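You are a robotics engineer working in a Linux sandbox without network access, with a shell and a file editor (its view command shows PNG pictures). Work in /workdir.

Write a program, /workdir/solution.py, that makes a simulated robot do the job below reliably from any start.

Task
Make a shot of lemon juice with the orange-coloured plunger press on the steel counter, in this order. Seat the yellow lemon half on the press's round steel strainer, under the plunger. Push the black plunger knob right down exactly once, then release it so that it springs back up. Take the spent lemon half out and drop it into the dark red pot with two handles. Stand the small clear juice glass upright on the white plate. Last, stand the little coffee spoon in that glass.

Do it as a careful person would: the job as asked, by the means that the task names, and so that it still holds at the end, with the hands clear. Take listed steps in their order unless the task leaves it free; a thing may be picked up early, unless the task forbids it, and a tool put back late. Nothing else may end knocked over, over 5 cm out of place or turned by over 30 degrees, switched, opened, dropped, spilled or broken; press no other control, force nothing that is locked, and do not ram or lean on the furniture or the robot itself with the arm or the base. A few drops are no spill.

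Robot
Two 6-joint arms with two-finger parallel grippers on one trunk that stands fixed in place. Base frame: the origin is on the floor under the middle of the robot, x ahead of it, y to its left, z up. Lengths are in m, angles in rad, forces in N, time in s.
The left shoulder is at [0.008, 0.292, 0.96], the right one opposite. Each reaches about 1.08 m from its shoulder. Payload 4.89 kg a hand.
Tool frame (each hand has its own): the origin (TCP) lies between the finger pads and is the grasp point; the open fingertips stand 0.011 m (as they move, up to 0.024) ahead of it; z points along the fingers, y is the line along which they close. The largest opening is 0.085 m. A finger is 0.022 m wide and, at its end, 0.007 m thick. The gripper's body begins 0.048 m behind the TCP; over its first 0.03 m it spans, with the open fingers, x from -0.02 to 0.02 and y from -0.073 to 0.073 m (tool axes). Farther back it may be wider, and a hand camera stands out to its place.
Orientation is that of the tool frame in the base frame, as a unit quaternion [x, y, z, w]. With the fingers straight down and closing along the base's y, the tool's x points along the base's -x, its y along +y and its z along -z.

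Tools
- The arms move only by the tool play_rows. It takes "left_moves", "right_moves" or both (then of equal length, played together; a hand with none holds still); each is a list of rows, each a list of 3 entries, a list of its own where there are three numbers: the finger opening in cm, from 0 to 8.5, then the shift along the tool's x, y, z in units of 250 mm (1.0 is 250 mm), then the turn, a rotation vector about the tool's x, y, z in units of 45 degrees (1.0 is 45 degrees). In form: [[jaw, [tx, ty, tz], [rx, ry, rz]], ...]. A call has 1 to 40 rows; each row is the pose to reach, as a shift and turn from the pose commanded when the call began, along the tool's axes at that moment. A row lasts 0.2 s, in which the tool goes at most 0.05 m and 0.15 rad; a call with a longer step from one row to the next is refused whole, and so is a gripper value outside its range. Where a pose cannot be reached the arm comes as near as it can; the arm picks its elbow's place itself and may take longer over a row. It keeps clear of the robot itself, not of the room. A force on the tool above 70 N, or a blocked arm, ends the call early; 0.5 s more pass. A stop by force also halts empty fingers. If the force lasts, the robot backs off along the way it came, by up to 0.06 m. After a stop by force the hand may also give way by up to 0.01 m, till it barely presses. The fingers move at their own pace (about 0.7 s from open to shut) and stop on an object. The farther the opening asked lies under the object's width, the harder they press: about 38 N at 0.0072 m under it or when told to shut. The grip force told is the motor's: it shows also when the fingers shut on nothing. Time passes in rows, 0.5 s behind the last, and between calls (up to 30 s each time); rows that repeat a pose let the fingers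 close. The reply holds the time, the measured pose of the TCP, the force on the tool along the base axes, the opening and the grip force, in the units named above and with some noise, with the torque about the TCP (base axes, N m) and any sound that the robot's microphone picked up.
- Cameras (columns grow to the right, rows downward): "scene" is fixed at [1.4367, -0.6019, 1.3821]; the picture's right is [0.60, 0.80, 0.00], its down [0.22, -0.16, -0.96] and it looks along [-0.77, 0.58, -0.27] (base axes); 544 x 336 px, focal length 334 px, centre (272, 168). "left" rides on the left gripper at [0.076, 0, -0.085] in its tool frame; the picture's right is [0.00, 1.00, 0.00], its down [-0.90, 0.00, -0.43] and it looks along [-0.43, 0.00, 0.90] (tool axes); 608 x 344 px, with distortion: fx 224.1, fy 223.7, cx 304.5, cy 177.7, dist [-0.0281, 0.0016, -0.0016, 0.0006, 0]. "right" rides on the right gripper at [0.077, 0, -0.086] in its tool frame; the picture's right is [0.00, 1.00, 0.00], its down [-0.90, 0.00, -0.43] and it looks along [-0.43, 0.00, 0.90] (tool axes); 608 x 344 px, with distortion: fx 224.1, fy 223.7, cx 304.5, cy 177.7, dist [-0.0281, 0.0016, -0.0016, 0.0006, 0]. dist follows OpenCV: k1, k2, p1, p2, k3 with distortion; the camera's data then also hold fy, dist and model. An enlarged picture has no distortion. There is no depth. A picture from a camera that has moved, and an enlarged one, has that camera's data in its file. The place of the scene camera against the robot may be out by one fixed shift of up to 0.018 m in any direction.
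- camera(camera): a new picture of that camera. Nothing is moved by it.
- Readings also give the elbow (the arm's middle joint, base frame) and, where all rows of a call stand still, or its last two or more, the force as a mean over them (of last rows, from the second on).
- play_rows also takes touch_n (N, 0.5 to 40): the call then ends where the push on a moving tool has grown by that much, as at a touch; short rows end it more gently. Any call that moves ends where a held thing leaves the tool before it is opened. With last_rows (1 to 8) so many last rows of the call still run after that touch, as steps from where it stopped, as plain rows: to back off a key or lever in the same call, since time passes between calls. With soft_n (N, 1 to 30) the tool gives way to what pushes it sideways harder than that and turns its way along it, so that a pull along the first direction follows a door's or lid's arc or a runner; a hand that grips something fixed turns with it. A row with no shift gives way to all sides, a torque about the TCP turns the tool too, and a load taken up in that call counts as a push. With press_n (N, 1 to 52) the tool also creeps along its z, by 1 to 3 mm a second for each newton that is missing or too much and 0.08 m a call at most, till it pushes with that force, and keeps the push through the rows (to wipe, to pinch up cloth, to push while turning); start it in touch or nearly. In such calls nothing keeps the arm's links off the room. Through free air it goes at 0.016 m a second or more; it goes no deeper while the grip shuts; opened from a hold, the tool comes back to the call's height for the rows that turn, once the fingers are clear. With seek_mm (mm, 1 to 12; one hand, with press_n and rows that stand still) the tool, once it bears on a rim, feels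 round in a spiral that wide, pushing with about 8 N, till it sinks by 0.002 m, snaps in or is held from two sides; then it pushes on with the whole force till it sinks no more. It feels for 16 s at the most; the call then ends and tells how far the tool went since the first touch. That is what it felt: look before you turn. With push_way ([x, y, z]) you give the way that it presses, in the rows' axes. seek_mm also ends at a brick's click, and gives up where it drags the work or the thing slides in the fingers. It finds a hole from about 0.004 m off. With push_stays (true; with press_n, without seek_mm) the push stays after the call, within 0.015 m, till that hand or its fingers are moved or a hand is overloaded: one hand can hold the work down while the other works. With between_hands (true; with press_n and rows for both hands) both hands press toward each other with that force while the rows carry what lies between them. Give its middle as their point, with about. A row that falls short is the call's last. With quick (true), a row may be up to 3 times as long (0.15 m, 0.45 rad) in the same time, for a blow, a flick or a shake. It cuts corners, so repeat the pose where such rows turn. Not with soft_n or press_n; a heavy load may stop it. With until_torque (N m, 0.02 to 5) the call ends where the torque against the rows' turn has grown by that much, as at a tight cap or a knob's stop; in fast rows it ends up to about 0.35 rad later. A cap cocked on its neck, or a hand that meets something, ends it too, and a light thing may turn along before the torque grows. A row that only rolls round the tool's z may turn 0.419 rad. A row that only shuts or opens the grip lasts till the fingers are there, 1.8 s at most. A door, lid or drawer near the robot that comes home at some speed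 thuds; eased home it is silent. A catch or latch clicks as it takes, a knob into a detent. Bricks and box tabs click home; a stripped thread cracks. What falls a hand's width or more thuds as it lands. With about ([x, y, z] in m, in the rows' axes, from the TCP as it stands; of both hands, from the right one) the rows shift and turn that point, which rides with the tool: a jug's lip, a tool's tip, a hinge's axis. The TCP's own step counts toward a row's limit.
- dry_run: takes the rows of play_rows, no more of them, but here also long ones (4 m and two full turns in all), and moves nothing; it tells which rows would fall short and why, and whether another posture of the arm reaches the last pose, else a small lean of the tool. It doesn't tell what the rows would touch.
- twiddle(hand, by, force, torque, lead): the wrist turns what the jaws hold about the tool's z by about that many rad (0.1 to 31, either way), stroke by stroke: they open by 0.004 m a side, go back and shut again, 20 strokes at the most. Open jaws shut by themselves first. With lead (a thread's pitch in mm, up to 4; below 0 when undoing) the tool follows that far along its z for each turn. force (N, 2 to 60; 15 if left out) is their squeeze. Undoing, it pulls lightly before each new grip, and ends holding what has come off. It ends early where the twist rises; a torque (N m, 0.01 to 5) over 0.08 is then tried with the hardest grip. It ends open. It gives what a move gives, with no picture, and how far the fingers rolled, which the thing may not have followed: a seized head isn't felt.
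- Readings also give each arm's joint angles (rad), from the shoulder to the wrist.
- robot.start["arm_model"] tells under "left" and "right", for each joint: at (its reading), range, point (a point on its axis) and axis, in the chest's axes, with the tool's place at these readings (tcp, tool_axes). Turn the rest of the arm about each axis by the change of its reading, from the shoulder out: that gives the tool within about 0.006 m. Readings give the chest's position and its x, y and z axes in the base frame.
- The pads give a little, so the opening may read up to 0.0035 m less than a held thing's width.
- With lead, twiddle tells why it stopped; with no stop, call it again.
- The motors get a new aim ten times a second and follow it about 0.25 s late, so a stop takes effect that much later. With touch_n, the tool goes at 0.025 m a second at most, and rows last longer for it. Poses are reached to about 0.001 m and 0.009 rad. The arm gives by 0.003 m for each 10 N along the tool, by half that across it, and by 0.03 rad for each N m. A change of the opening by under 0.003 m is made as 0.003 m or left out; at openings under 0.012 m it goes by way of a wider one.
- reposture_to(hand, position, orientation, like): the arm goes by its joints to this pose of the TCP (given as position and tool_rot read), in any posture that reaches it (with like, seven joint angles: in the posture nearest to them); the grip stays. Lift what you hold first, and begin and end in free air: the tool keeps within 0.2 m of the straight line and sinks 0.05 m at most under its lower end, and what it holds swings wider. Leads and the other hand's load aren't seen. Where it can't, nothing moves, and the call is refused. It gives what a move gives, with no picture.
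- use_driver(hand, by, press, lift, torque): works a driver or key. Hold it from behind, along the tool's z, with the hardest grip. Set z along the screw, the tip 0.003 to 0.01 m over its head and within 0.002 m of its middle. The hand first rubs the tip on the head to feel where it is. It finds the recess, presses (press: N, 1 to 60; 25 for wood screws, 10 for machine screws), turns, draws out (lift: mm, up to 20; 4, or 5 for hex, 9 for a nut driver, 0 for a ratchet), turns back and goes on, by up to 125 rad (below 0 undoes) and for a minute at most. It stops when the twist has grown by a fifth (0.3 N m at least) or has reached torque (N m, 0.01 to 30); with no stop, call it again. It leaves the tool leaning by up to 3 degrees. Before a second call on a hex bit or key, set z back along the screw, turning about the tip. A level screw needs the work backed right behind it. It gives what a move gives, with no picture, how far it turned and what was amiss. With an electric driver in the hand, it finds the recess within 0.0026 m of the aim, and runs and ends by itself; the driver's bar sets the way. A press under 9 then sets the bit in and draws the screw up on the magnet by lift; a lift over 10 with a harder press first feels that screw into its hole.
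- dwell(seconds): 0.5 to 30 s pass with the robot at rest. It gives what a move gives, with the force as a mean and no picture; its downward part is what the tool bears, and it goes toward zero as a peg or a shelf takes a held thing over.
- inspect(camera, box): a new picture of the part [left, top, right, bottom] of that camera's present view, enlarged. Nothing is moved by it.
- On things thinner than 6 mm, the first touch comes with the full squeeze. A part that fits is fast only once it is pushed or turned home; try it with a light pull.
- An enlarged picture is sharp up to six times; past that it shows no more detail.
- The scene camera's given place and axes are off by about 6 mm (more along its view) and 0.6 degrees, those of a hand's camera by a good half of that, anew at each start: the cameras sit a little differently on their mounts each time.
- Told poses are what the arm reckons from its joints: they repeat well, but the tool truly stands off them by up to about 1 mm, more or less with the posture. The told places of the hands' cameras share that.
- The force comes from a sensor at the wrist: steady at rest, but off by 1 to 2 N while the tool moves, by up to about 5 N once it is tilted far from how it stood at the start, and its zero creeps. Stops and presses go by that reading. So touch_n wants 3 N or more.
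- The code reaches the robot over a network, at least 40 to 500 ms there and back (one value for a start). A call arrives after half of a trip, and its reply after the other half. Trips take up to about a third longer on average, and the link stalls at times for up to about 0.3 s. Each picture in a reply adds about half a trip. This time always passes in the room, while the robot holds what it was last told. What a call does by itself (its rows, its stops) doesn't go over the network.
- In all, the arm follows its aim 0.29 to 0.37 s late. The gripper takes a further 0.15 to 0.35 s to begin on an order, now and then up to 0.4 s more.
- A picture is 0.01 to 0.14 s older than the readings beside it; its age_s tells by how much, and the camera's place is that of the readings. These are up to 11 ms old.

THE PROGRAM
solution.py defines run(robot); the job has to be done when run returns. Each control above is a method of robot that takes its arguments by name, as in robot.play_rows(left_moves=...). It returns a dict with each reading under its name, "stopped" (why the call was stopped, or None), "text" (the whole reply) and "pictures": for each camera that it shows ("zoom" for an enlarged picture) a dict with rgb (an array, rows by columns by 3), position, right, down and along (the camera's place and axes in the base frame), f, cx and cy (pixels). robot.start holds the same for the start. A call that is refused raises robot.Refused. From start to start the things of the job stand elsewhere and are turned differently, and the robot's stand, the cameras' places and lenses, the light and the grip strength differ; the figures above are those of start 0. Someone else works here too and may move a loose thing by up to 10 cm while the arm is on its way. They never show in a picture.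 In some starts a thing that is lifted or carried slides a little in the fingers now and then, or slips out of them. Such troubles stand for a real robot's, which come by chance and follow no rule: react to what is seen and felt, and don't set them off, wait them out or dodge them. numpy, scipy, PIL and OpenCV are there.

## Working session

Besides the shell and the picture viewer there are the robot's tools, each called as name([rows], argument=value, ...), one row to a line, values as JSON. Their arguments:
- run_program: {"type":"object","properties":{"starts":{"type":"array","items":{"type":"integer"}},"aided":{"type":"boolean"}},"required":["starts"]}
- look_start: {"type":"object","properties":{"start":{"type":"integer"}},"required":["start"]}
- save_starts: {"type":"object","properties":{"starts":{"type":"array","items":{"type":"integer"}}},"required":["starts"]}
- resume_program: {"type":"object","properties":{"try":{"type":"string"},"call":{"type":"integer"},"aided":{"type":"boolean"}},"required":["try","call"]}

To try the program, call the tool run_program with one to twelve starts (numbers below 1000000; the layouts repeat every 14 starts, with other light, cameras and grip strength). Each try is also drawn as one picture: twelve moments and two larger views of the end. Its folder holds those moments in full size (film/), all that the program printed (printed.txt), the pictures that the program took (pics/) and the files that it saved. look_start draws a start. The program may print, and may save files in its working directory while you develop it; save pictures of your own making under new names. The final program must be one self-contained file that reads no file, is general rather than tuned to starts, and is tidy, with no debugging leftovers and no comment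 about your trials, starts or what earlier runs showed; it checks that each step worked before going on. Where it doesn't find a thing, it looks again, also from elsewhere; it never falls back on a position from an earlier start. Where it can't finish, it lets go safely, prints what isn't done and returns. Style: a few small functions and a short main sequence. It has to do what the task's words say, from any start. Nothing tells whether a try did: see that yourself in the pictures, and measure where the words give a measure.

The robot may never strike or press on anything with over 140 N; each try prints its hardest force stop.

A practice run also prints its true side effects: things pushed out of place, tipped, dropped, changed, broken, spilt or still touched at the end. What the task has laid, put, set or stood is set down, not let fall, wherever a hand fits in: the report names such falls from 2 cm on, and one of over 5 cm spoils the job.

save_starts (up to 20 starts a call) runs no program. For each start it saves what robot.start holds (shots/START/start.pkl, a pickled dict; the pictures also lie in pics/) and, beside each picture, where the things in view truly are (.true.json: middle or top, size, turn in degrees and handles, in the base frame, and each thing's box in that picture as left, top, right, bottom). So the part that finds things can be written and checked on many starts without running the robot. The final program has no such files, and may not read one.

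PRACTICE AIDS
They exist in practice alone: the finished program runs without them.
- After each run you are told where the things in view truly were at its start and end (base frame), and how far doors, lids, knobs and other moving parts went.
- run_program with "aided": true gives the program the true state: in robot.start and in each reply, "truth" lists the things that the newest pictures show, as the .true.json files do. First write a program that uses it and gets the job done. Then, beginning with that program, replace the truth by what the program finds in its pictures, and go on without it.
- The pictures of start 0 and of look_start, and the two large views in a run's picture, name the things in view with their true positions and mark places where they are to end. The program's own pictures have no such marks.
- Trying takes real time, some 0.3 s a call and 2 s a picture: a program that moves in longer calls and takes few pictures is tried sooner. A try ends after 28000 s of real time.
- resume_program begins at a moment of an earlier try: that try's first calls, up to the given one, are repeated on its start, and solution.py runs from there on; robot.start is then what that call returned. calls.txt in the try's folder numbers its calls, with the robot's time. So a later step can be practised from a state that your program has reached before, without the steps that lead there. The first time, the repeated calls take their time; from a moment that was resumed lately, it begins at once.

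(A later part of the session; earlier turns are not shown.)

```bash
cd /workdir && wc -l dev/p*.py && cat dev/p1_motion.py
```

```text
  305 dev/p1_motion.py
   64 dev/p2_aided.py
  244 dev/p2_see.py
  453 dev/p3_steps.py
  106 dev/p4_dev.py
   21 dev/plans_test.py
 1193 total
"""Make a shot of lemon juice with the plunger press and serve it on the plate with a spoon."""
from contextlib import suppress
from itertools import product, takewhile

import cv2
import numpy as np
from scipy import ndimage
from scipy.spatial.transform import Rotation as Rot

UP = np.array([0.0, 0.0, 1.0])
AHEAD = np.array([1.0, 0.0, 0.0])
DEG = np.pi / 180

# Heights and sizes of the things, in metres.
COUNTER = 0.88
BASE_TOP, BASE_R, POST = COUNTER + 0.012, 0.087, 0.0965 * AHEAD
GRATE, STRAINER_R = COUNTER + 0.154, 0.058
KNOB_TOP, STROKE = COUNTER + 0.415, 0.086
PLATE_FLOOR, PLATE_RIM, PLATE_R = COUNTER + 0.009, COUNTER + 0.028, 0.107
POT_RIM, POT_R = COUNTER + 0.12, 0.1
LEMON_R, LEMON_H, SPENT_LEMON_H = 0.029, 0.027, 0.018
GLASS_FOOT_R, GLASS_R, GLASS_TAPER, GLASS_FLOOR = 0.027, 0.033, 0.06, 0.011
SPOON_END, SPOON_TIP = -0.0995, 0.0195                                    # from the middle of the bowl
SPOON_SHAPE = np.array([[-99.5, -95.5, -36, -21, -18, -12, -3, 10, 19.5],  # places along the spoon
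                        [2, 5.5, 2.2, 2.2, 5.5, 10.5, 12.7, 9.5, 1],       # half the width
                        [2, 2, 10, 6, 6.5, 7, 8, 9, 10]]) / 1000           # height as it lies

# The right arm; the left one is its mirror image.
SHOULDER = np.array([0.06, -0.42, 0.96])
UPPER_ARM, FOREARM, WRIST_OFFSET, WRIST_LINK, HAND = 0.425, 0.392, 0.134, 0.1, 0.242
JOINT_LOW = np.array([-2.9, -1.6, 0.25, -1.1, 0.3, -3.02])
JOINT_HIGH = np.array([2.9, 1.9, 2.7, 4.7, 2.47, 3.02])
OPEN = 0.085
EYE = np.array([0.077, 0, -0.0866])
EYE_AXES = np.array([[0, 1, 0], [-0.9025, 0, -0.4307], [-0.4307, 0, 0.9025]])
FRAME, FOCAL, FINGERS_BOX = np.array([608, 344]), 224, [124, 140, 484, 344]
AZIMUTHS = np.arange(-70, 71, 10) * DEG


class Trouble(Exception):
    """A step did not work."""


# ---------------------------------------------------------------- geometry

def heading(angle):
    return np.stack([np.cos(angle), np.sin(angle), 0 * angle], axis=-1)


def bearing(vector):
    return np.arctan2(vector[1], vector[0])


def at(point, z):
    return np.array([point[0], point[1], z])


def apart(a, b):
    return np.hypot(a[0] - b[0], a[1] - b[1])


def grid(*ranges):
    return np.array(list(product(*[np.linspace(*r) for r in ranges])))


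def aim(azimuth, pitch, camera=1):
    """Tool axes for fingers that close level; the camera is above them (1) or below (-1)."""
    z = heading(azimuth) * np.cos(pitch) - UP * np.sin(pitch)
    x = camera * (heading(azimuth) * np.sin(pitch) + UP * np.cos(pitch))
    return np.column_stack([x, np.cross(z, x), z])


def moved(pose, by):
    return pose[0] + by, pose[1]


def route(poses, step, turn):
    """Closely spaced poses along the straight ways between the given ones, without the first."""
    way = []
    for (p0, R0), (p1, R1) in zip(poses, poses[1:]):
        spin = Rot.from_matrix(R0.T @ R1).as_rotvec()
        n = int(np.ceil(max(1, np.linalg.norm(p1 - p0) / step, np.linalg.norm(spin) / turn)))
        way += [(p0 + (p1 - p0) * t, R0 @ Rot.from_rotvec(spin * t).as_matrix()) for t in np.arange(1, n + 1) / n]
    return way


def tip_reach(opening):
    """How far the fingertips stand ahead of the TCP."""
    return 0.011 + 0.013 * np.sqrt(max(0.0, 1 - (opening / OPEN) ** 2))


# ---------------------------------------------------------------- one arm

class Arm:
    """An arm and its camera. Its wrist hangs under the hand or, flipped, stands over it."""

    def __init__(self, robot, side):
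        self.robot, self.side, self.jaw = robot, side, OPEN
        self.mirror = np.array([1, 1 if side == 'right' else -1, 1])
        self.eye_shift, self.eye_turn, self.eye_trust = np.zeros(3), np.eye(3), 0.0
        self.carried = []
        self.read(robot.start)

    def read(self, reply):
        self.p = np.array(reply[self.side + '_position'])
        self.R = Rot.from_quat(reply[self.side + '_tool_rot']).as_matrix()
        self.q = np.delete(reply[self.side + '_joint angles'], 2)
        self.flipped = bool(self.q[4] < 0)
        self.force = np.array(reply[self.side + '_contact_force'])
        self.width, self.squeeze = reply[self.side + '_gripper_width'], reply[self.side + '_grasp_force']
        return reply

    def forward(self, q):
        """The tool's place and axes, and points along the forearm and wrist."""
        out, inward = heading(q[0]), heading(q[0] + np.pi / 2)
        elbow = SHOULDER + UPPER_ARM * (np.sin(q[1]) * out + np.cos(q[1]) * UP)
        end = elbow + FOREARM * (np.sin(q[1] + q[2]) * out + np.cos(q[1] + q[2]) * UP)
        slope = q[3] - q[1] - q[2]
        link = np.cos(slope) * out + np.sin(slope) * UP
        z = np.sin(q[4]) * np.cross(inward, link) + np.cos(q[4]) * inward
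        x = -link * np.cos(q[5]) - np.cross(z, link) * np.sin(q[5])
        wrist = end + WRIST_OFFSET * inward
        bones = np.vstack([np.linspace(elbow, end, 8), np.linspace(end - 0.02 * inward, wrist, 4),
                           np.linspace(wrist - 0.025 * link, wrist + WRIST_LINK * link, 4)]) * self.mirror
        x, z = x * self.mirror, z * self.mirror
        return bones[-1] + HAND * z, np.column_stack([x, np.cross(z, x), z]), bones

    def inverse(self, pose, flipped):
        """Joint angles for a pose with the elbow up, or None."""
        x, z = pose[1][:, 0] * self.mirror, pose[1][:, 2] * self.mirror
        centre = pose[0] * self.mirror - HAND * z - SHOULDER
        swing = bearing(centre) - np.arcsin(min(1, WRIST_OFFSET / np.hypot(*centre[:2])))
        out = heading(swing)
        slope = np.arctan2(z @ out, -z[2]) - np.pi * flipped
        link = np.cos(slope) * out + np.sin(slope) * UP
        far, high = (centre - WRIST_LINK * link) @ out, centre[2] - WRIST_LINK * link[2]
        stretch = (far ** 2 + high ** 2 - UPPER_ARM ** 2 - FOREARM ** 2) / (2 * UPPER_ARM * FOREARM)
        bend = np.arccos(np.clip(stretch, -1, 1))
        lean = np.arctan2(far, high) - np.arctan2(FOREARM * np.sin(bend), UPPER_ARM + FOREARM * np.cos(bend))
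        q = np.array([swing, lean, bend, slope + lean + bend, np.arccos(z @ heading(swing + np.pi / 2)),
                      np.arctan2(-x @ np.cross(z, link), -x @ link)])
        return q * [1, 1, 1, 1, 1 - 2 * flipped, 1] if np.all((q > JOINT_LOW) & (q < JOINT_HIGH)) else None

    def swing(self, *stations):
        """Poses along the way by the joints through the given joint angles."""
        signs = np.array([1, 1, 1, 1, 1 - 2 * self.flipped, 1])
        poses, stations = [(self.p, self.R)], [signs * np.clip(signs * self.q, JOINT_LOW + 0.01, JOINT_HIGH - 0.01), *stations]
        for a, b in zip(stations, stations[1:]):
            n = int(np.ceil(max(1, np.linalg.norm((b - a)[:3]) / 0.04, np.linalg.norm(b - a) / 0.11)))
            poses += [self.forward(q)[:2] for q in np.linspace(a, b, n + 1)[1:]]
        return route(poses, 0.048, 0.145)

    def rows(self, poses, **options):
        moves = [[float(100 * self.jaw), (self.R.T @ (p - self.p) / 0.25).tolist(),
                  (Rot.from_matrix(self.R.T @ R).as_rotvec() / (45 * DEG)).tolist()] for p, R in poses]
        reply = self.read(self.robot.play_rows(**{self.side + '_moves': moves}, **options))
        reached = np.argmin([np.linalg.norm(p - self.p) for p, _ in poses])
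        self.carried = self.carried + poses[:reached + 1] if self.holds() else []
        return reply

    def play(self, poses, **options):
        """Run through closely spaced poses; tells whether a touch ended the move."""
        for first in range(0, len(poses), 22):
            reply = self.rows(poses[first:first + 22], **options)
            if reply['stopped'] and 'as much as was asked' in reply['stopped']:
                return True
            if reply['stopped']:
                raise Trouble(reply['stopped'].split(';')[0])
            if 'out of reach' in reply['text'] and np.linalg.norm(self.p - poses[first:first + 22][-1][0]) > 0.008:
                raise Trouble('a pose is out of reach')
        return False

    def go(self, *poses, step=0.035, **options):
        return self.play(route([(self.p, self.R), *poses], step, 0.13), **options)

    def shift(self, by, **options):
        return self.go((self.p + by, self.R), **options)

    def creep(self, *poses, slack=0.0, step=0.005):
        """Go slowly where nothing should be met, or only within slack of the end."""
        if self.go(*poses, step=step, touch_n=6) and np.linalg.norm(self.p - poses[-1][0]) > slack:
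            raise Trouble('something is in the way')

    def back_away(self):
        """Draw the hand back along its fingers, as far as the arm can follow."""
        way = route([(self.p, self.R), (self.p + 0.01 * UP - 0.1 * self.R[:, 2], self.R)], 0.005, 1)
        self.play(list(takewhile(lambda pose: self.inverse(pose, self.flipped) is not None, way)), touch_n=10)

    def grip(self, jaw):
        self.jaw = jaw
        self.rows([(self.p, self.R)] * 4)

    def holds(self, narrowest=0.002):
        return self.squeeze > 4 and self.width > narrowest

    def prepare(self, jaw):
        """Set the opening for the next move, unless something is held."""
        self.jaw = self.jaw if self.holds() else jaw

    def rest(self, flipped, azimuth=None):
        """The parking pose in front of the counter, with the camera on it."""
        if flipped:
            return np.array([0.5, -0.35, 1.3]) * self.mirror, aim(15 * DEG * self.mirror[1], 20 * DEG)
        return np.array([0.47, -0.4, 1.3]) * self.mirror, aim(azimuth or 20 * DEG * self.mirror[1], 56 * DEG, -1)

    def is_parked(self):
        return np.linalg.norm(self.p - self.rest(self.flipped)[0]) < 0.01

    def flip(self):
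        """Change the wrist's posture between the two parking poses."""
        self.go(self.rest(self.flipped))
        p, R = self.rest(not self.flipped)
        self.read(self.robot.reposture_to(hand=self.side, position=p.tolist(), orientation=Rot.from_matrix(R).as_quat().tolist(),
                                          like=np.insert(self.inverse((p, R), not self.flipped), 2, 0).tolist()))

    def zoom(self, box):
        return self.robot.inspect(camera=self.side, box=np.ravel(box).astype(int).tolist())['pictures']['zoom']

    def picture(self, spot, reach=0.13):
        """A picture of what stands round the spot, enlarged if that is far away; a parked hand first turns toward it."""
        toward = np.clip(bearing(spot[:3] - self.p), -50 * DEG, 50 * DEG)
        if self.is_parked() and not self.flipped and abs(toward - bearing(self.R[:, 2])) > 10 * DEG:
            self.go(self.rest(False, toward))
        *across, depth = EYE_AXES @ (self.R.T @ (spot[:3] + 0.04 * UP - self.p) - EYE)
        half = FRAME * np.clip(FOCAL * 1.3 * max(reach, 0.13) / max(depth, 0.01) / FRAME[1], 0.1, 0.5)
        middle = np.clip(FRAME / 2 + FOCAL * np.array(across) / max(depth, 0.01), half, FRAME - half)
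        return Picture(self.zoom([middle - half, middle + half]), self.eye_turn @ (EYE + self.eye_shift), EYE_AXES @ self.eye_turn.T)

    def calibrate(self):
        """Learn from the open fingers where the camera sits; the clearest picture counts."""
        if self.width > OPEN - 0.001:
            trust, shift = camera_shift(Picture(self.zoom(FINGERS_BOX), EYE, EYE_AXES))
            if trust > self.eye_trust:
                self.eye_trust, self.eye_shift = trust, shift

    def align(self, seen, known):
        """Learn how the camera is turned from a far place that it saw beside where that is known to be."""
        turn, _ = Rot.align_vectors(self.R.T @ (known - self.p), self.R.T @ (seen - self.p))
        self.eye_turn = turn.as_matrix() @ self.eye_turn


# ---------------------------------------------------------------- keeping clear

def hand_outline(opening):
    """Points on the fingers, the gripper's body, its connector box and the camera, in the tool frame."""
    tip, half = tip_reach(opening), opening / 2
    finger = np.vstack([grid((-0.011, 0.011, 2), (half, half + 0.008, 2), (tip, tip - 0.038, 4)),
                        grid((-0.015, 0.015, 2), (half, half + 0.032, 3), (tip - 0.05, tip - 0.05, 1))])
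    body = grid((-0.02, 0.02, 2), (-0.073, 0.073, 9), (-0.048, -0.095, 4))
    barrel = [0.0385 * heading(a) + z * UP for a in np.arange(16) * np.pi / 8 for z in (-0.106, -0.13, -0.16, -0.2)]
    box = grid((-0.055, -0.037, 2), (-0.018, 0.018, 2), (-0.084, -0.122, 3))
    camera = [(x, y, z) for y in (-0.015, 0, 0.015) for x, z in (
        (0.1, -0.108), (0.076, -0.119), (0.066, -0.097), (0.079, -0.091), (0.092, -0.085), (0.05, -0.111))]
    return np.vstack([finger, finger * [1, -1, 1], body, barrel, box, camera])


WHOLE_HAND = hand_outline(OPEN)
WITHOUT_FINGERS = WHOLE_HAND[WHOLE_HAND[:, 2] < -0.045]


def distance(points, places):
    """How far each point is from the counter and from what stands on or over it."""
    x, y, z = (points - COUNTER * UP).T
    if 'press' not in places:
        return z

    def radius(centre):
        return np.hypot(x - centre[0], y - centre[1])

    def corner(a, b):
        return np.hypot(np.maximum(a, 0), np.maximum(b, 0)) + np.minimum(np.maximum(a, b), 0)

    def cylinder(centre, r, bottom, top):
        return corner(radius(centre) - r, np.maximum(z - top, bottom - z))

    press = places['press']
    counter = corner(press[0] - 0.245 - x, z - 0.035 * (y < press[1] - 0.56))
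    shelf = corner(press[0] - 0.02 - x, np.maximum(0.53 - z, press[1] + 0.18 - y))
    pumps = corner(press[0] + 0.17 - x, np.maximum(z - 0.3, y - press[1] + 0.15))
    funnel = np.maximum(cylinder(press, STRAINER_R, 0.118, 0.16), 0.574 * (radius(press) - 0.007) - 0.819 * (z - 0.118))
    cup = np.maximum(cylinder(press, 0.043, 0.245, 0.272), 0.7 * (radius(press) - 0.043 + z - 0.252))
    gaps = [counter, shelf, pumps, funnel, cup, cylinder(press, BASE_R, -1, 0.017), cylinder(press + POST, 0.015, -1, 0.305),
            cylinder(press, 0.02, 0.27, 0.305), cylinder(press, 0.008, 0.27, 0.4), cylinder(press, 0.03, 0.395, 0.415)]
    if 'pot' in places:
        gaps += [corner(np.abs(radius(places['pot']) - POT_R + 0.003) - 0.003, z - 0.12),
                 corner(np.abs(radius(places['pot']) - 0.122) - 0.023, np.abs(z - 0.083) - 0.013)]
    for name, r, top in (('plate', 0.11, 0.028), ('lemon', LEMON_R, 0.036), ('glass', GLASS_R, 0.112)):
        if name in places:
            gaps.append(cylinder(places[name], r, -1, top))
    return np.min(gaps, axis=0)


def risk(arm, flipped, poses, places, outline):
    """Grows as the hand or the arm comes near things along the poses; endless where the arm cannot follow them."""
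    angles = [arm.inverse(pose, flipped) for pose in poses]
    if any(q is None for q in angles) or np.abs(np.diff(angles, axis=0)).max(initial=0) > 2:
        return np.inf
    hand = distance(np.vstack([p + outline @ R.T for p, R in poses]), places).reshape(len(poses), -1).min(axis=1)
    links = distance(np.vstack([arm.forward(q)[2] for q in angles]), places).reshape(len(poses), -1).min(axis=1) - 0.055
    return np.inf if min(hand.min(), links.min()) < -0.005 else np.sum(np.exp(-hand / 0.007) + np.exp(-links / 0.012))


def drawn_in(q):
    """The same heading and hand, with the arm folded back from the counter."""
    return np.array([q[0], -0.15, 1.95, max(JOINT_LOW[3], q[3] - q[1] - q[2] + 1.8), q[4], q[5]])
```

```bash
cd /workdir && cat dev/p3_steps.py
```

```text
# ---------------------------------------------------------------- both arms and what they know

class Cell:
    def __init__(self, robot):
        self.robot, self.places, self.pushed = robot, {}, False
        self.arms = Arm(robot, 'right'), Arm(robot, 'left')

    def other(self, arm):
        return self.arms[arm is self.arms[0]]

    def best(self, way, choices, outline, flips=(False,), but=None, dislike=lambda *choice: 0):
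        """The arm, posture and choice whose way, a list of poses, has the least risk and strain."""
        places = {name: place for name, place in self.places.items() if name != but}
        plans = []
        for arm, flipped, choice in product([arm for arm in self.arms if arm.holds()] or self.arms, flips, choices):
            poses = way(*choice)
            angles = [arm.inverse(pose, flipped) for pose in poses]
            if all(q is not None for q in angles):
                _, _, bend, _, turn, roll = np.abs(angles).T
                cost = np.mean(0.3 * (turn - np.pi / 2) ** 2 + 0.3 / bend + 0.01 * roll) + 0.2 * flipped
                cost += risk(arm, flipped, poses[:1] + route(poses, 0.04, 0.3), places, outline) + dislike(*choice)
                plans.append((cost, arm, flipped, choice))
        cost, *plan = min(plans, key=lambda plan: plan[0], default=[np.inf])
        if cost == np.inf:
            raise Trouble('there is no clear way to reach it')
        return plan

    def travel(self, arm, pose):
        """Go through free air by the joints, drawing the arm in if the direct way is not clear."""
        goal = arm.inverse(pose, arm.flipped)
        if goal is None:
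            raise Trouble('a pose is out of reach')
        ways = [arm.swing(*stations, goal) for stations in (
            [], [drawn_in(goal)], [drawn_in(arm.q)], [drawn_in(arm.q), drawn_in(goal)])]
        costs = [0.01 * len(way) + risk(arm, arm.flipped, way[1:-1] or way, self.places, hand_outline(arm.jaw)) for way in ways]
        if min(costs) == np.inf:
            raise Trouble('the way is not clear')
        arm.play(ways[np.argmin(costs)])
        arm.go(pose)

    def park(self, arm, flipped=False):
        """Stand in front of the counter with the camera on it."""
        arm.prepare(OPEN)
        if not arm.is_parked():
            self.travel(arm, arm.rest(arm.flipped))
        if arm.flipped != flipped:
            arm.flip()

    def bring(self, arm, flipped, pose, jaw=OPEN):
        self.park(self.other(arm))
        if arm.flipped != flipped:
            self.park(arm, flipped)
        arm.prepare(jaw)
        self.travel(arm, pose)
        arm.calibrate()

    def watcher(self, spot):
        """The arm on the spot's side, parked."""
        arm = self.arms[int(spot[1] > 0.05)]
        self.park(arm)
        return arm

    def view(self, spot, elevation, away):
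        """Point a camera at the spot from close by; returns that arm."""
        def way(azimuth, camera):
            R = aim(azimuth, elevation - camera * 15 * DEG, camera)
            return [(spot[:3] - away * aim(azimuth, elevation)[:, 2] - R @ EYE, R)]

        choices = list(product((0, -20 * DEG, 20 * DEG), (-1, 1)))
        arm, flipped, choice = self.best(way, choices, WHOLE_HAND, dislike=lambda _, camera: camera < 0)
        self.bring(arm, flipped, way(*choice)[0])
        return arm

    def sees(self, name, views, reach=0.13):
        """Look for a thing in each view, an arm and a spot, and note the best match; from afar only a clear change counts."""
        finds = [(*FINDERS[name](arm.picture(spot, reach), spot[:3], reach, self.places), arm) for arm, spot in views]
        score, place, arm = max(finds, key=lambda find: find[0])
        sight, change = place[:3] - arm.p, (place - self.places.get(name, 0))[:3]
        if score > 1 and not (arm.is_parked() and np.linalg.norm(np.cross(sight, change)) < 0.015 * np.linalg.norm(sight)
                              and abs(change[2]) < 0.05):
            self.places[name] = place
        return score > 1

    def look(self, name, arm, needed=True):
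        """Find a thing anew with this arm's camera or else the other's; tells how far it is from its last place."""
        before = self.places[name]
        if not any(self.sees(name, [(eyes, before)]) for eyes in (arm, self.other(arm))) and needed:
            raise Trouble(f'the {name} is not where it was')
        return apart(self.places[name], before)

    def search(self, name):
        """Find a thing near its last place, else anywhere on the counter, else from closer by."""
        known = [self.places[name]] if name in self.places else []
        middle = at(self.places.get('press', 0.9 * AHEAD) - 0.05 * AHEAD, COUNTER)
        spots = [middle + [0, y, 0] for y in (-0.55, -0.25, 0.05, 0.35)]
        if known and self.sees(name, ((self.watcher(spot), spot) for spot in known)):
            return
        if self.sees(name, ((self.watcher(spot), spot) for spot in spots), 0.2):
            return
        likely = [self.places[home] for thing, home in (('lemon', 'pot'), ('glass', 'press')) if thing == name]
        for spot, (elevation, away) in product(known + likely + spots[::-1], ((70 * DEG, 0.4), (35 * DEG, 0.3))):
            with suppress(Trouble):
                if self.sees(name, [(self.view(spot, elevation, away), spot)], 0.2):
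                    return
        raise Trouble(f'the {name} cannot be found')

    def reach(self, name, way, choices, outline, **preferences):
        """Go to the first pose of the best way and look from there, until the thing lies as the way expects."""
        for _ in range(3):
            arm, flipped, choice = self.best(way, choices, outline, but=name, **preferences)
            self.bring(arm, flipped, way(*choice)[0])
            if self.look(name, arm) < 0.015:
                return arm, choice
            self.look('plate', self.other(arm), needed=False)
        raise Trouble(f'the {name} does not stay in one place')

    def hover(self, arm, pose, name, eyes, step):
        """Carry what is held to a pose that depends on where a thing is, until a new look finds the thing unmoved."""
        for _ in range(3):
            arm.go(pose(), step=step)
            if self.look(name, eyes, needed=False) < 0.015:
                break
        arm.go(pose(), step=step)

    def let_go(self):
        """Take whatever is held back to where it was picked up, open the hands, back away and park."""
        for arm in self.arms:
            if arm.holds():
                arm.go(*arm.carried[::-1], step=0.02)
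            if arm.p[0] > 0.52:
                arm.grip(OPEN)
                arm.back_away()
            self.park(arm)


# ---------------------------------------------------------------- handling the glass

def glass_path(start, end, press):
    """Places of the glass's foot: it passes under the funnel from the front, between the bolts, and over the plate's rim."""
    high, sliding = PLATE_RIM + 0.025, at(press, BASE_TOP + 0.002)

    def exit_from(place):
        if apart(place, press) < 0.06:
            return [at(place, sliding[2]), sliding - 0.055 * AHEAD, at(press - 0.115 * AHEAD, high)]
        between = heading(bearing(place - press)) - AHEAD
        return [at(place, high), at(press + 0.14 * heading(bearing(between)), high)]

    if max(apart(start, press), apart(end, press)) < 0.06:
        return [start, at(start, sliding[2]), at(end, sliding[2]), end]
    return [start, *exit_from(start), *exit_from(end)[::-1], end]


def carry_glass(cell, goal, height):
    """Take the glass by its sides and stand it on the middle of the press's base or of the plate."""
    def way(azimuth, pitch, turn):
        feet = glass_path(cell.places['glass'], at(cell.places[goal], height), cell.places['press'])
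        turns = [0] * (len(feet) - 2) + [turn] * 2
        poses = [(foot + 0.066 * UP - 0.008 * heading(azimuth + t), aim(azimuth + t, pitch)) for foot, t in zip(feet, turns)]
        return [moved(poses[0], -0.11 * heading(azimuth)), *poses, moved(poses[-1], 0.005 * UP - 0.08 * heading(azimuth + turn))]

    turns = (0,) if goal == 'press' else (0, -25 * DEG, 25 * DEG)
    choices = list(product(AZIMUTHS, (8 * DEG, 15 * DEG, 28 * DEG), turns))
    arm, choice = cell.reach('glass', way, choices, WHOLE_HAND, flips=(True, False))
    ready, grasp, *_ = way(*choice)
    arm.go(moved(grasp, 0.5 * (ready[0] - grasp[0])))
    if not cell.sees('glass', [(arm, cell.places['glass'])], 0.008):
        raise Trouble('the glass has been moved')
    _, grasp, *path, _, _ = way(*choice)
    arm.creep(grasp, slack=0.006)
    arm.grip(0.04)
    if not arm.holds(0.052):
        raise Trouble('the glass is not in the fingers')
    width = arm.width

    def risen(pose):
        """The tapered glass spreads the fingers if it slides down in them; the hand rises by as much."""
        return moved(pose, (arm.width - width > 0.0008) * (arm.width - width) / (2 * GLASS_TAPER) * UP)

    arm.creep(*path[:3])
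    for pose in route(path[2:], 0.08, 1):
        arm.go(risen(pose), step=0.012)
    if goal == 'plate':
        cell.hover(arm, lambda: risen(way(*choice)[-3]), 'plate', cell.other(arm), 0.01)
    stand, away = way(*choice)[-2:]
    if not arm.go(moved(stand, -0.008 * UP), step=0.002, touch_n=4) or arm.p[2] > risen(stand)[0][2] + 0.013:
        raise Trouble(f'the glass does not come to stand on the {goal}')
    arm.grip(OPEN)
    cell.places['glass'] = at(cell.places[goal], height)
    arm.go(away, step=0.015)
    cell.look('glass', arm)


# ---------------------------------------------------------------- handling the lemon

def lemon_poses(place, azimuth):
    """Poses before, over and at a lemon; the fingertips' low corners pinch it at its cut edge."""
    on_strainer = place[2] > GRATE - 0.01
    R, ahead = aim(azimuth, (31 if on_strainer else 37) * DEG), heading(azimuth)
    pinch = place + 0.002 * ahead + (0.002 if on_strainer else 0.001) * UP - R @ [-0.011, 0, tip_reach(2 * LEMON_R)], R
    if on_strainer:
        return [moved(pinch, 0.016 * UP - 0.115 * ahead), moved(pinch, 0.016 * UP - 0.004 * ahead), pinch]
    return [moved(pinch, 0.08 * UP - 0.04 * ahead), moved(pinch, 0.035 * UP), pinch]


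def take_lemon(cell, ends):
    """Pick the lemon up so that the hand can go on to one of the ends; returns the arm and the end's azimuth."""
    def way(azimuth, last):
        before, over, pinch = lemon_poses(cell.places['lemon'], azimuth)
        end = ends(last)
        return [before, over, pinch, over, before, (at(before[0], max(before[0][2], end[0][0][2])), before[1]), *end]

    def under_fingers(azimuth, _):
        tips = cell.places['lemon'] + grid((-0.012, 0.004, 2), (-0.046, 0.046, 2), (0, 0, 1)) @ Rot.from_rotvec(-azimuth * UP).as_matrix()
        return 100 * max(0, ground(tips, cell.places)[:, 2].max() - cell.places['lemon'][2] - 0.003)

    choices = [(first, last) for first, last in product(AZIMUTHS, AZIMUTHS) if abs(first - last) < 65 * DEG]
    arm, choice = cell.reach('lemon', way, choices, WITHOUT_FINGERS, dislike=under_fingers)
    before, over, pinch, _, _, raised, *_ = way(*choice)
    arm.jaw = 0.074
    arm.go(moved(over, 0.4 * (before[0] - over[0])), step=0.015)
    arm.creep(over)
    if arm.go(pinch, step=0.003, touch_n=3) and arm.p[2] > pinch[0][2] + 0.001:
        arm.shift(0.002 * UP)
        arm.grip(0.062)
        arm.go(pinch, step=0.002, touch_n=3)
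    for jaw in (0.02, 0.02) if cell.pushed else (0.046, 0.042, 0.038):
        arm.grip(jaw)
        if arm.squeeze > 17:
            break
    if not arm.holds(0.025):
        raise Trouble('the lemon is not in the fingers')
    arm.go(over, step=0.006)
    arm.go(before, raised, step=0.02)
    return arm, choice[1]


# ---------------------------------------------------------------- handling the plunger and the spoon

def bear_down(cell, arm):
    """Push the knob down as hard as the wrist allows, easing sideways with it; returns how far it went."""
    free = arm.force
    if not arm.shift(-0.04 * UP, step=0.003, touch_n=3):
        raise Trouble('the knob was not met')
    top, cell.pushed = arm.p[2], True
    arm.shift(-0.058 * UP, step=0.008)
    for _ in range(20):
        if np.linalg.norm(arm.force) > 62.5 or top - arm.p[2] > STROKE:
            break
        arm.shift(0.0003 * (arm.force - free) * [1, 1, 0] - min(0.008, (66 - arm.force[2]) / 2500) * UP, step=0.002)
    arm.read(cell.robot.dwell(seconds=1.5))
    return top - arm.p[2]


def take_spoon(cell):
    """Pinch the end of the handle from above; returns the arm and, in its tool frame, the spoon's tip and direction."""
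    def way(camera):
        along = heading(cell.places['spoon'][3])
        end = ground(cell.places['spoon'][:3] + (SPOON_END + 0.013) * along, cell.places)
        shoulder = SHOULDER * [1, -np.sign(end[1]), 1]
        outward, far = heading(bearing(end - shoulder)), apart(end, shoulder)
        lean, back = np.clip((far - 0.87) / 0.22, 0, 0.5), np.clip(far - 0.78, 0, 0.1)
        R = Rot.from_rotvec(lean * np.cross(outward, UP)).as_matrix() @ aim(bearing(along), 90 * DEG, camera)
        pinch = end - tip_reach(0.03) * R[:, 2] + 0.012 * np.sin(lean) * UP, R
        return [moved(pinch, 0.06 * UP - 0.025 * outward), pinch, moved(pinch, 0.14 * UP - back * outward)]

    arm, choice = cell.reach('spoon', way, [(1,), (-1,)], WITHOUT_FINGERS)
    ready, pinch, raised = way(*choice)
    arm.jaw = 0.03
    arm.go(moved(pinch, 0.04 * UP), step=0.008)
    arm.creep(moved(pinch, 0.006 * UP), slack=0.01)
    arm.go(moved(pinch, -0.004 * UP), step=0.001, touch_n=3)
    arm.shift(0.001 * UP)
    arm.grip(0.0)
    if not arm.holds():
        raise Trouble('the spoon is not in the fingers')
    spoon, along = cell.places['spoon'][:3], heading(cell.places['spoon'][3])
    tip, along = arm.R.T @ (spoon + SPOON_TIP * along + 0.005 * UP - arm.p), arm.R.T @ along
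    arm.go(ready, raised, step=0.015)
    return arm, tip, along


# ---------------------------------------------------------------- the steps

def find_the_press(cell):
    for arm in cell.arms:
        cell.park(arm)
        arm.calibrate()
    for name in ('press', 'plate', 'pot'):
        cell.search(name)
    close = cell.view(cell.places['press'], 45 * DEG, 0.3)
    cell.look('press', close)
    press = cell.places['press']
    cell.sees('glass', [(close, press)])
    cell.park(close)
    for arm in cell.arms:
        score, seen = find_press(arm.picture(press), press, 0.04, cell.places)
        if score > 1:
            arm.align(seen, press)


def put_the_glass_under_the_spout(cell):
    cell.search('glass')
    if apart(cell.places['glass'], cell.places['press']) > 0.014:
        carry_glass(cell, 'press', BASE_TOP)
    if apart(cell.places['glass'], cell.places['press']) > 0.014:
        raise Trouble('the glass stands beside the spout')


def lemon_is_seated(cell):
    return np.linalg.norm(cell.places['lemon'] - at(cell.places['press'], GRATE)) < 0.011


def seat_the_lemon(cell):
    def ends(azimuth):
        return lemon_poses(at(cell.places['press'], GRATE), azimuth)

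    cell.search('lemon')
    if lemon_is_seated(cell):
        return
    arm, azimuth = take_lemon(cell, ends)
    before, over, seat = ends(azimuth)
    arm.go(before, moved(over, 0.4 * (before[0] - over[0])), step=0.025)
    arm.creep(over)
    arm.go(seat, step=0.0015, touch_n=3)
    arm.grip(0.074)
    cell.places['lemon'] = at(cell.places['press'], GRATE)
    arm.go(moved(over, 0.15 * (before[0] - over[0])), before, step=0.015)
    cell.look('lemon', arm)
    if not lemon_is_seated(cell):
        raise Trouble('the lemon does not lie on the middle of the strainer')


def push_the_plunger_once(cell):
    def way(azimuth, pitch):
        R = aim(azimuth, pitch, -1)
        over = at(cell.places['press'], KNOB_TOP + 0.025) - R @ [0.011, 0, tip_reach(0)], R
        return [moved(over, -0.1 * heading(azimuth)), over, moved(over, -0.13 * UP)]

    if cell.pushed:
        return
    put_the_glass_under_the_spout(cell)
    seat_the_lemon(cell)
    arm, flipped, choice = cell.best(way, list(product(AZIMUTHS, (15 * DEG, 25 * DEG))), WITHOUT_FINGERS)
    ready, over, _ = way(*choice)
    cell.bring(arm, flipped, ready, 0.0)
    arm.go(over)
    try:
        if max(cell.look(name, cell.other(arm)) for name in ('lemon', 'glass')) > 0.015:
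            raise Trouble('the lemon or the glass has been moved')
        bear_down(cell, arm)
    finally:
        arm.shift(0.6 * (over[0][2] - arm.p[2]) * UP, step=0.01)
        arm.go(over, ready, step=0.015)


def see_the_juice_and_the_plunger_up(cell):
    """The lemon shows again only if the plunger's cup has risen off it."""
    cell.search('glass')
    if not any(has_juice(arm.picture(cell.places['glass']), cell.places['glass']) for arm in cell.arms):
        raise Trouble('there is no juice in the glass')
    cell.search('lemon')


def drop_the_lemon_into_the_pot(cell):
    def ends(azimuth):
        inside = at(cell.places['pot'], COUNTER + 0.062) + 0.03 * heading(azimuth), aim(azimuth, 65 * DEG)
        return [moved(inside, 0.125 * UP - 0.01 * heading(azimuth)), inside]

    cell.search('lemon')
    if apart(cell.places['lemon'], cell.places['pot']) > POT_R:
        arm, azimuth = take_lemon(cell, ends)
        cell.hover(arm, lambda: ends(azimuth)[0], 'pot', arm, 0.025)
        above, inside = ends(azimuth)
        arm.creep(inside, slack=0.05)
        arm.grip(0.074)
        cell.places['lemon'] = cell.places['pot']
        arm.go(above, step=0.025)
        cell.look('lemon', arm)
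        cell.look('pot', arm)
    if apart(cell.places['lemon'], cell.places['pot']) > POT_R:
        raise Trouble('the lemon is not in the pot')
    del cell.places['lemon']


def stand_the_glass_on_the_plate(cell):
    cell.search('glass')
    if apart(cell.places['glass'], cell.places['plate']) > 0.035:
        carry_glass(cell, 'plate', PLATE_FLOOR)
    if apart(cell.places['glass'], cell.places['plate']) > 0.035:
        raise Trouble('the glass does not stand on the plate')


def spoon_is_in(cell):
    glass = cell.places['glass']
    return np.mean([handle_shows(arm.picture(glass), glass) for arm in cell.arms]) > 0.45


def stand_the_spoon_in_the_glass(cell):
    def way(azimuth):
        R = aim(azimuth, np.arcsin(along[2]) + 17 * DEG, -np.sign(along[0]))
        stand = cell.places['glass'] + GLASS_FLOOR * UP - 0.008 * heading(azimuth) - R @ tip, R
        over = moved(stand, 0.135 * UP + 0.006 * heading(azimuth))
        return [over, moved(over, -0.04 * UP), stand, moved(stand, 0.04 * UP - 0.08 * heading(azimuth))]

    stand_the_glass_on_the_plate(cell)
    if 'spoon' in cell.places and spoon_is_in(cell):
        return
    cell.search('spoon')
    arm, tip, along = take_spoon(cell)
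    _, flipped, (azimuth,) = cell.best(way, [(azimuth,) for azimuth in AZIMUTHS], WITHOUT_FINGERS)
    cell.bring(arm, flipped, way(azimuth)[0])
    cell.hover(arm, lambda: way(azimuth)[0], 'glass', cell.other(arm), 0.02)
    _, mouth, stand, away = way(azimuth)
    arm.go(mouth, step=0.015)
    arm.go(moved(stand, -0.003 * UP), step=0.003, touch_n=3)
    if arm.p[2] > stand[0][2] + 0.015:
        raise Trouble('the spoon does not go into the glass')
    arm.grip(0.025)
    arm.go(away, step=0.015)
    cell.park(arm)
    if not spoon_is_in(cell):
        raise Trouble('the spoon does not stand in the glass')


def attempt(cell, step):
    """Try a step a few times, each time from the parking places and with a new look at what stands in the way."""
    for _ in range(5):
        try:
            cell.let_go()
            if step is not find_the_press:
                cell.search('plate')
                cell.search('pot')
            step(cell)
            for arm in cell.arms:
                cell.park(arm)
            return True
        except (Trouble, cell.robot.Refused) as trouble:
            print(f"{step.__name__.replace('_', ' ')}: {trouble}")
    return False


def run(robot):
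    cell = Cell(robot)
    steps = [find_the_press, put_the_glass_under_the_spout, seat_the_lemon, push_the_plunger_once, see_the_juice_and_the_plunger_up,
             drop_the_lemon_into_the_pot, stand_the_glass_on_the_plate, stand_the_spoon_in_the_glass]
    while steps and attempt(cell, steps[0]):
        steps.pop(0)
    for step in steps:
        print('Not done:', step.__name__.replace('_', ' '))
    with suppress(Trouble, robot.Refused):
        cell.let_go()
```

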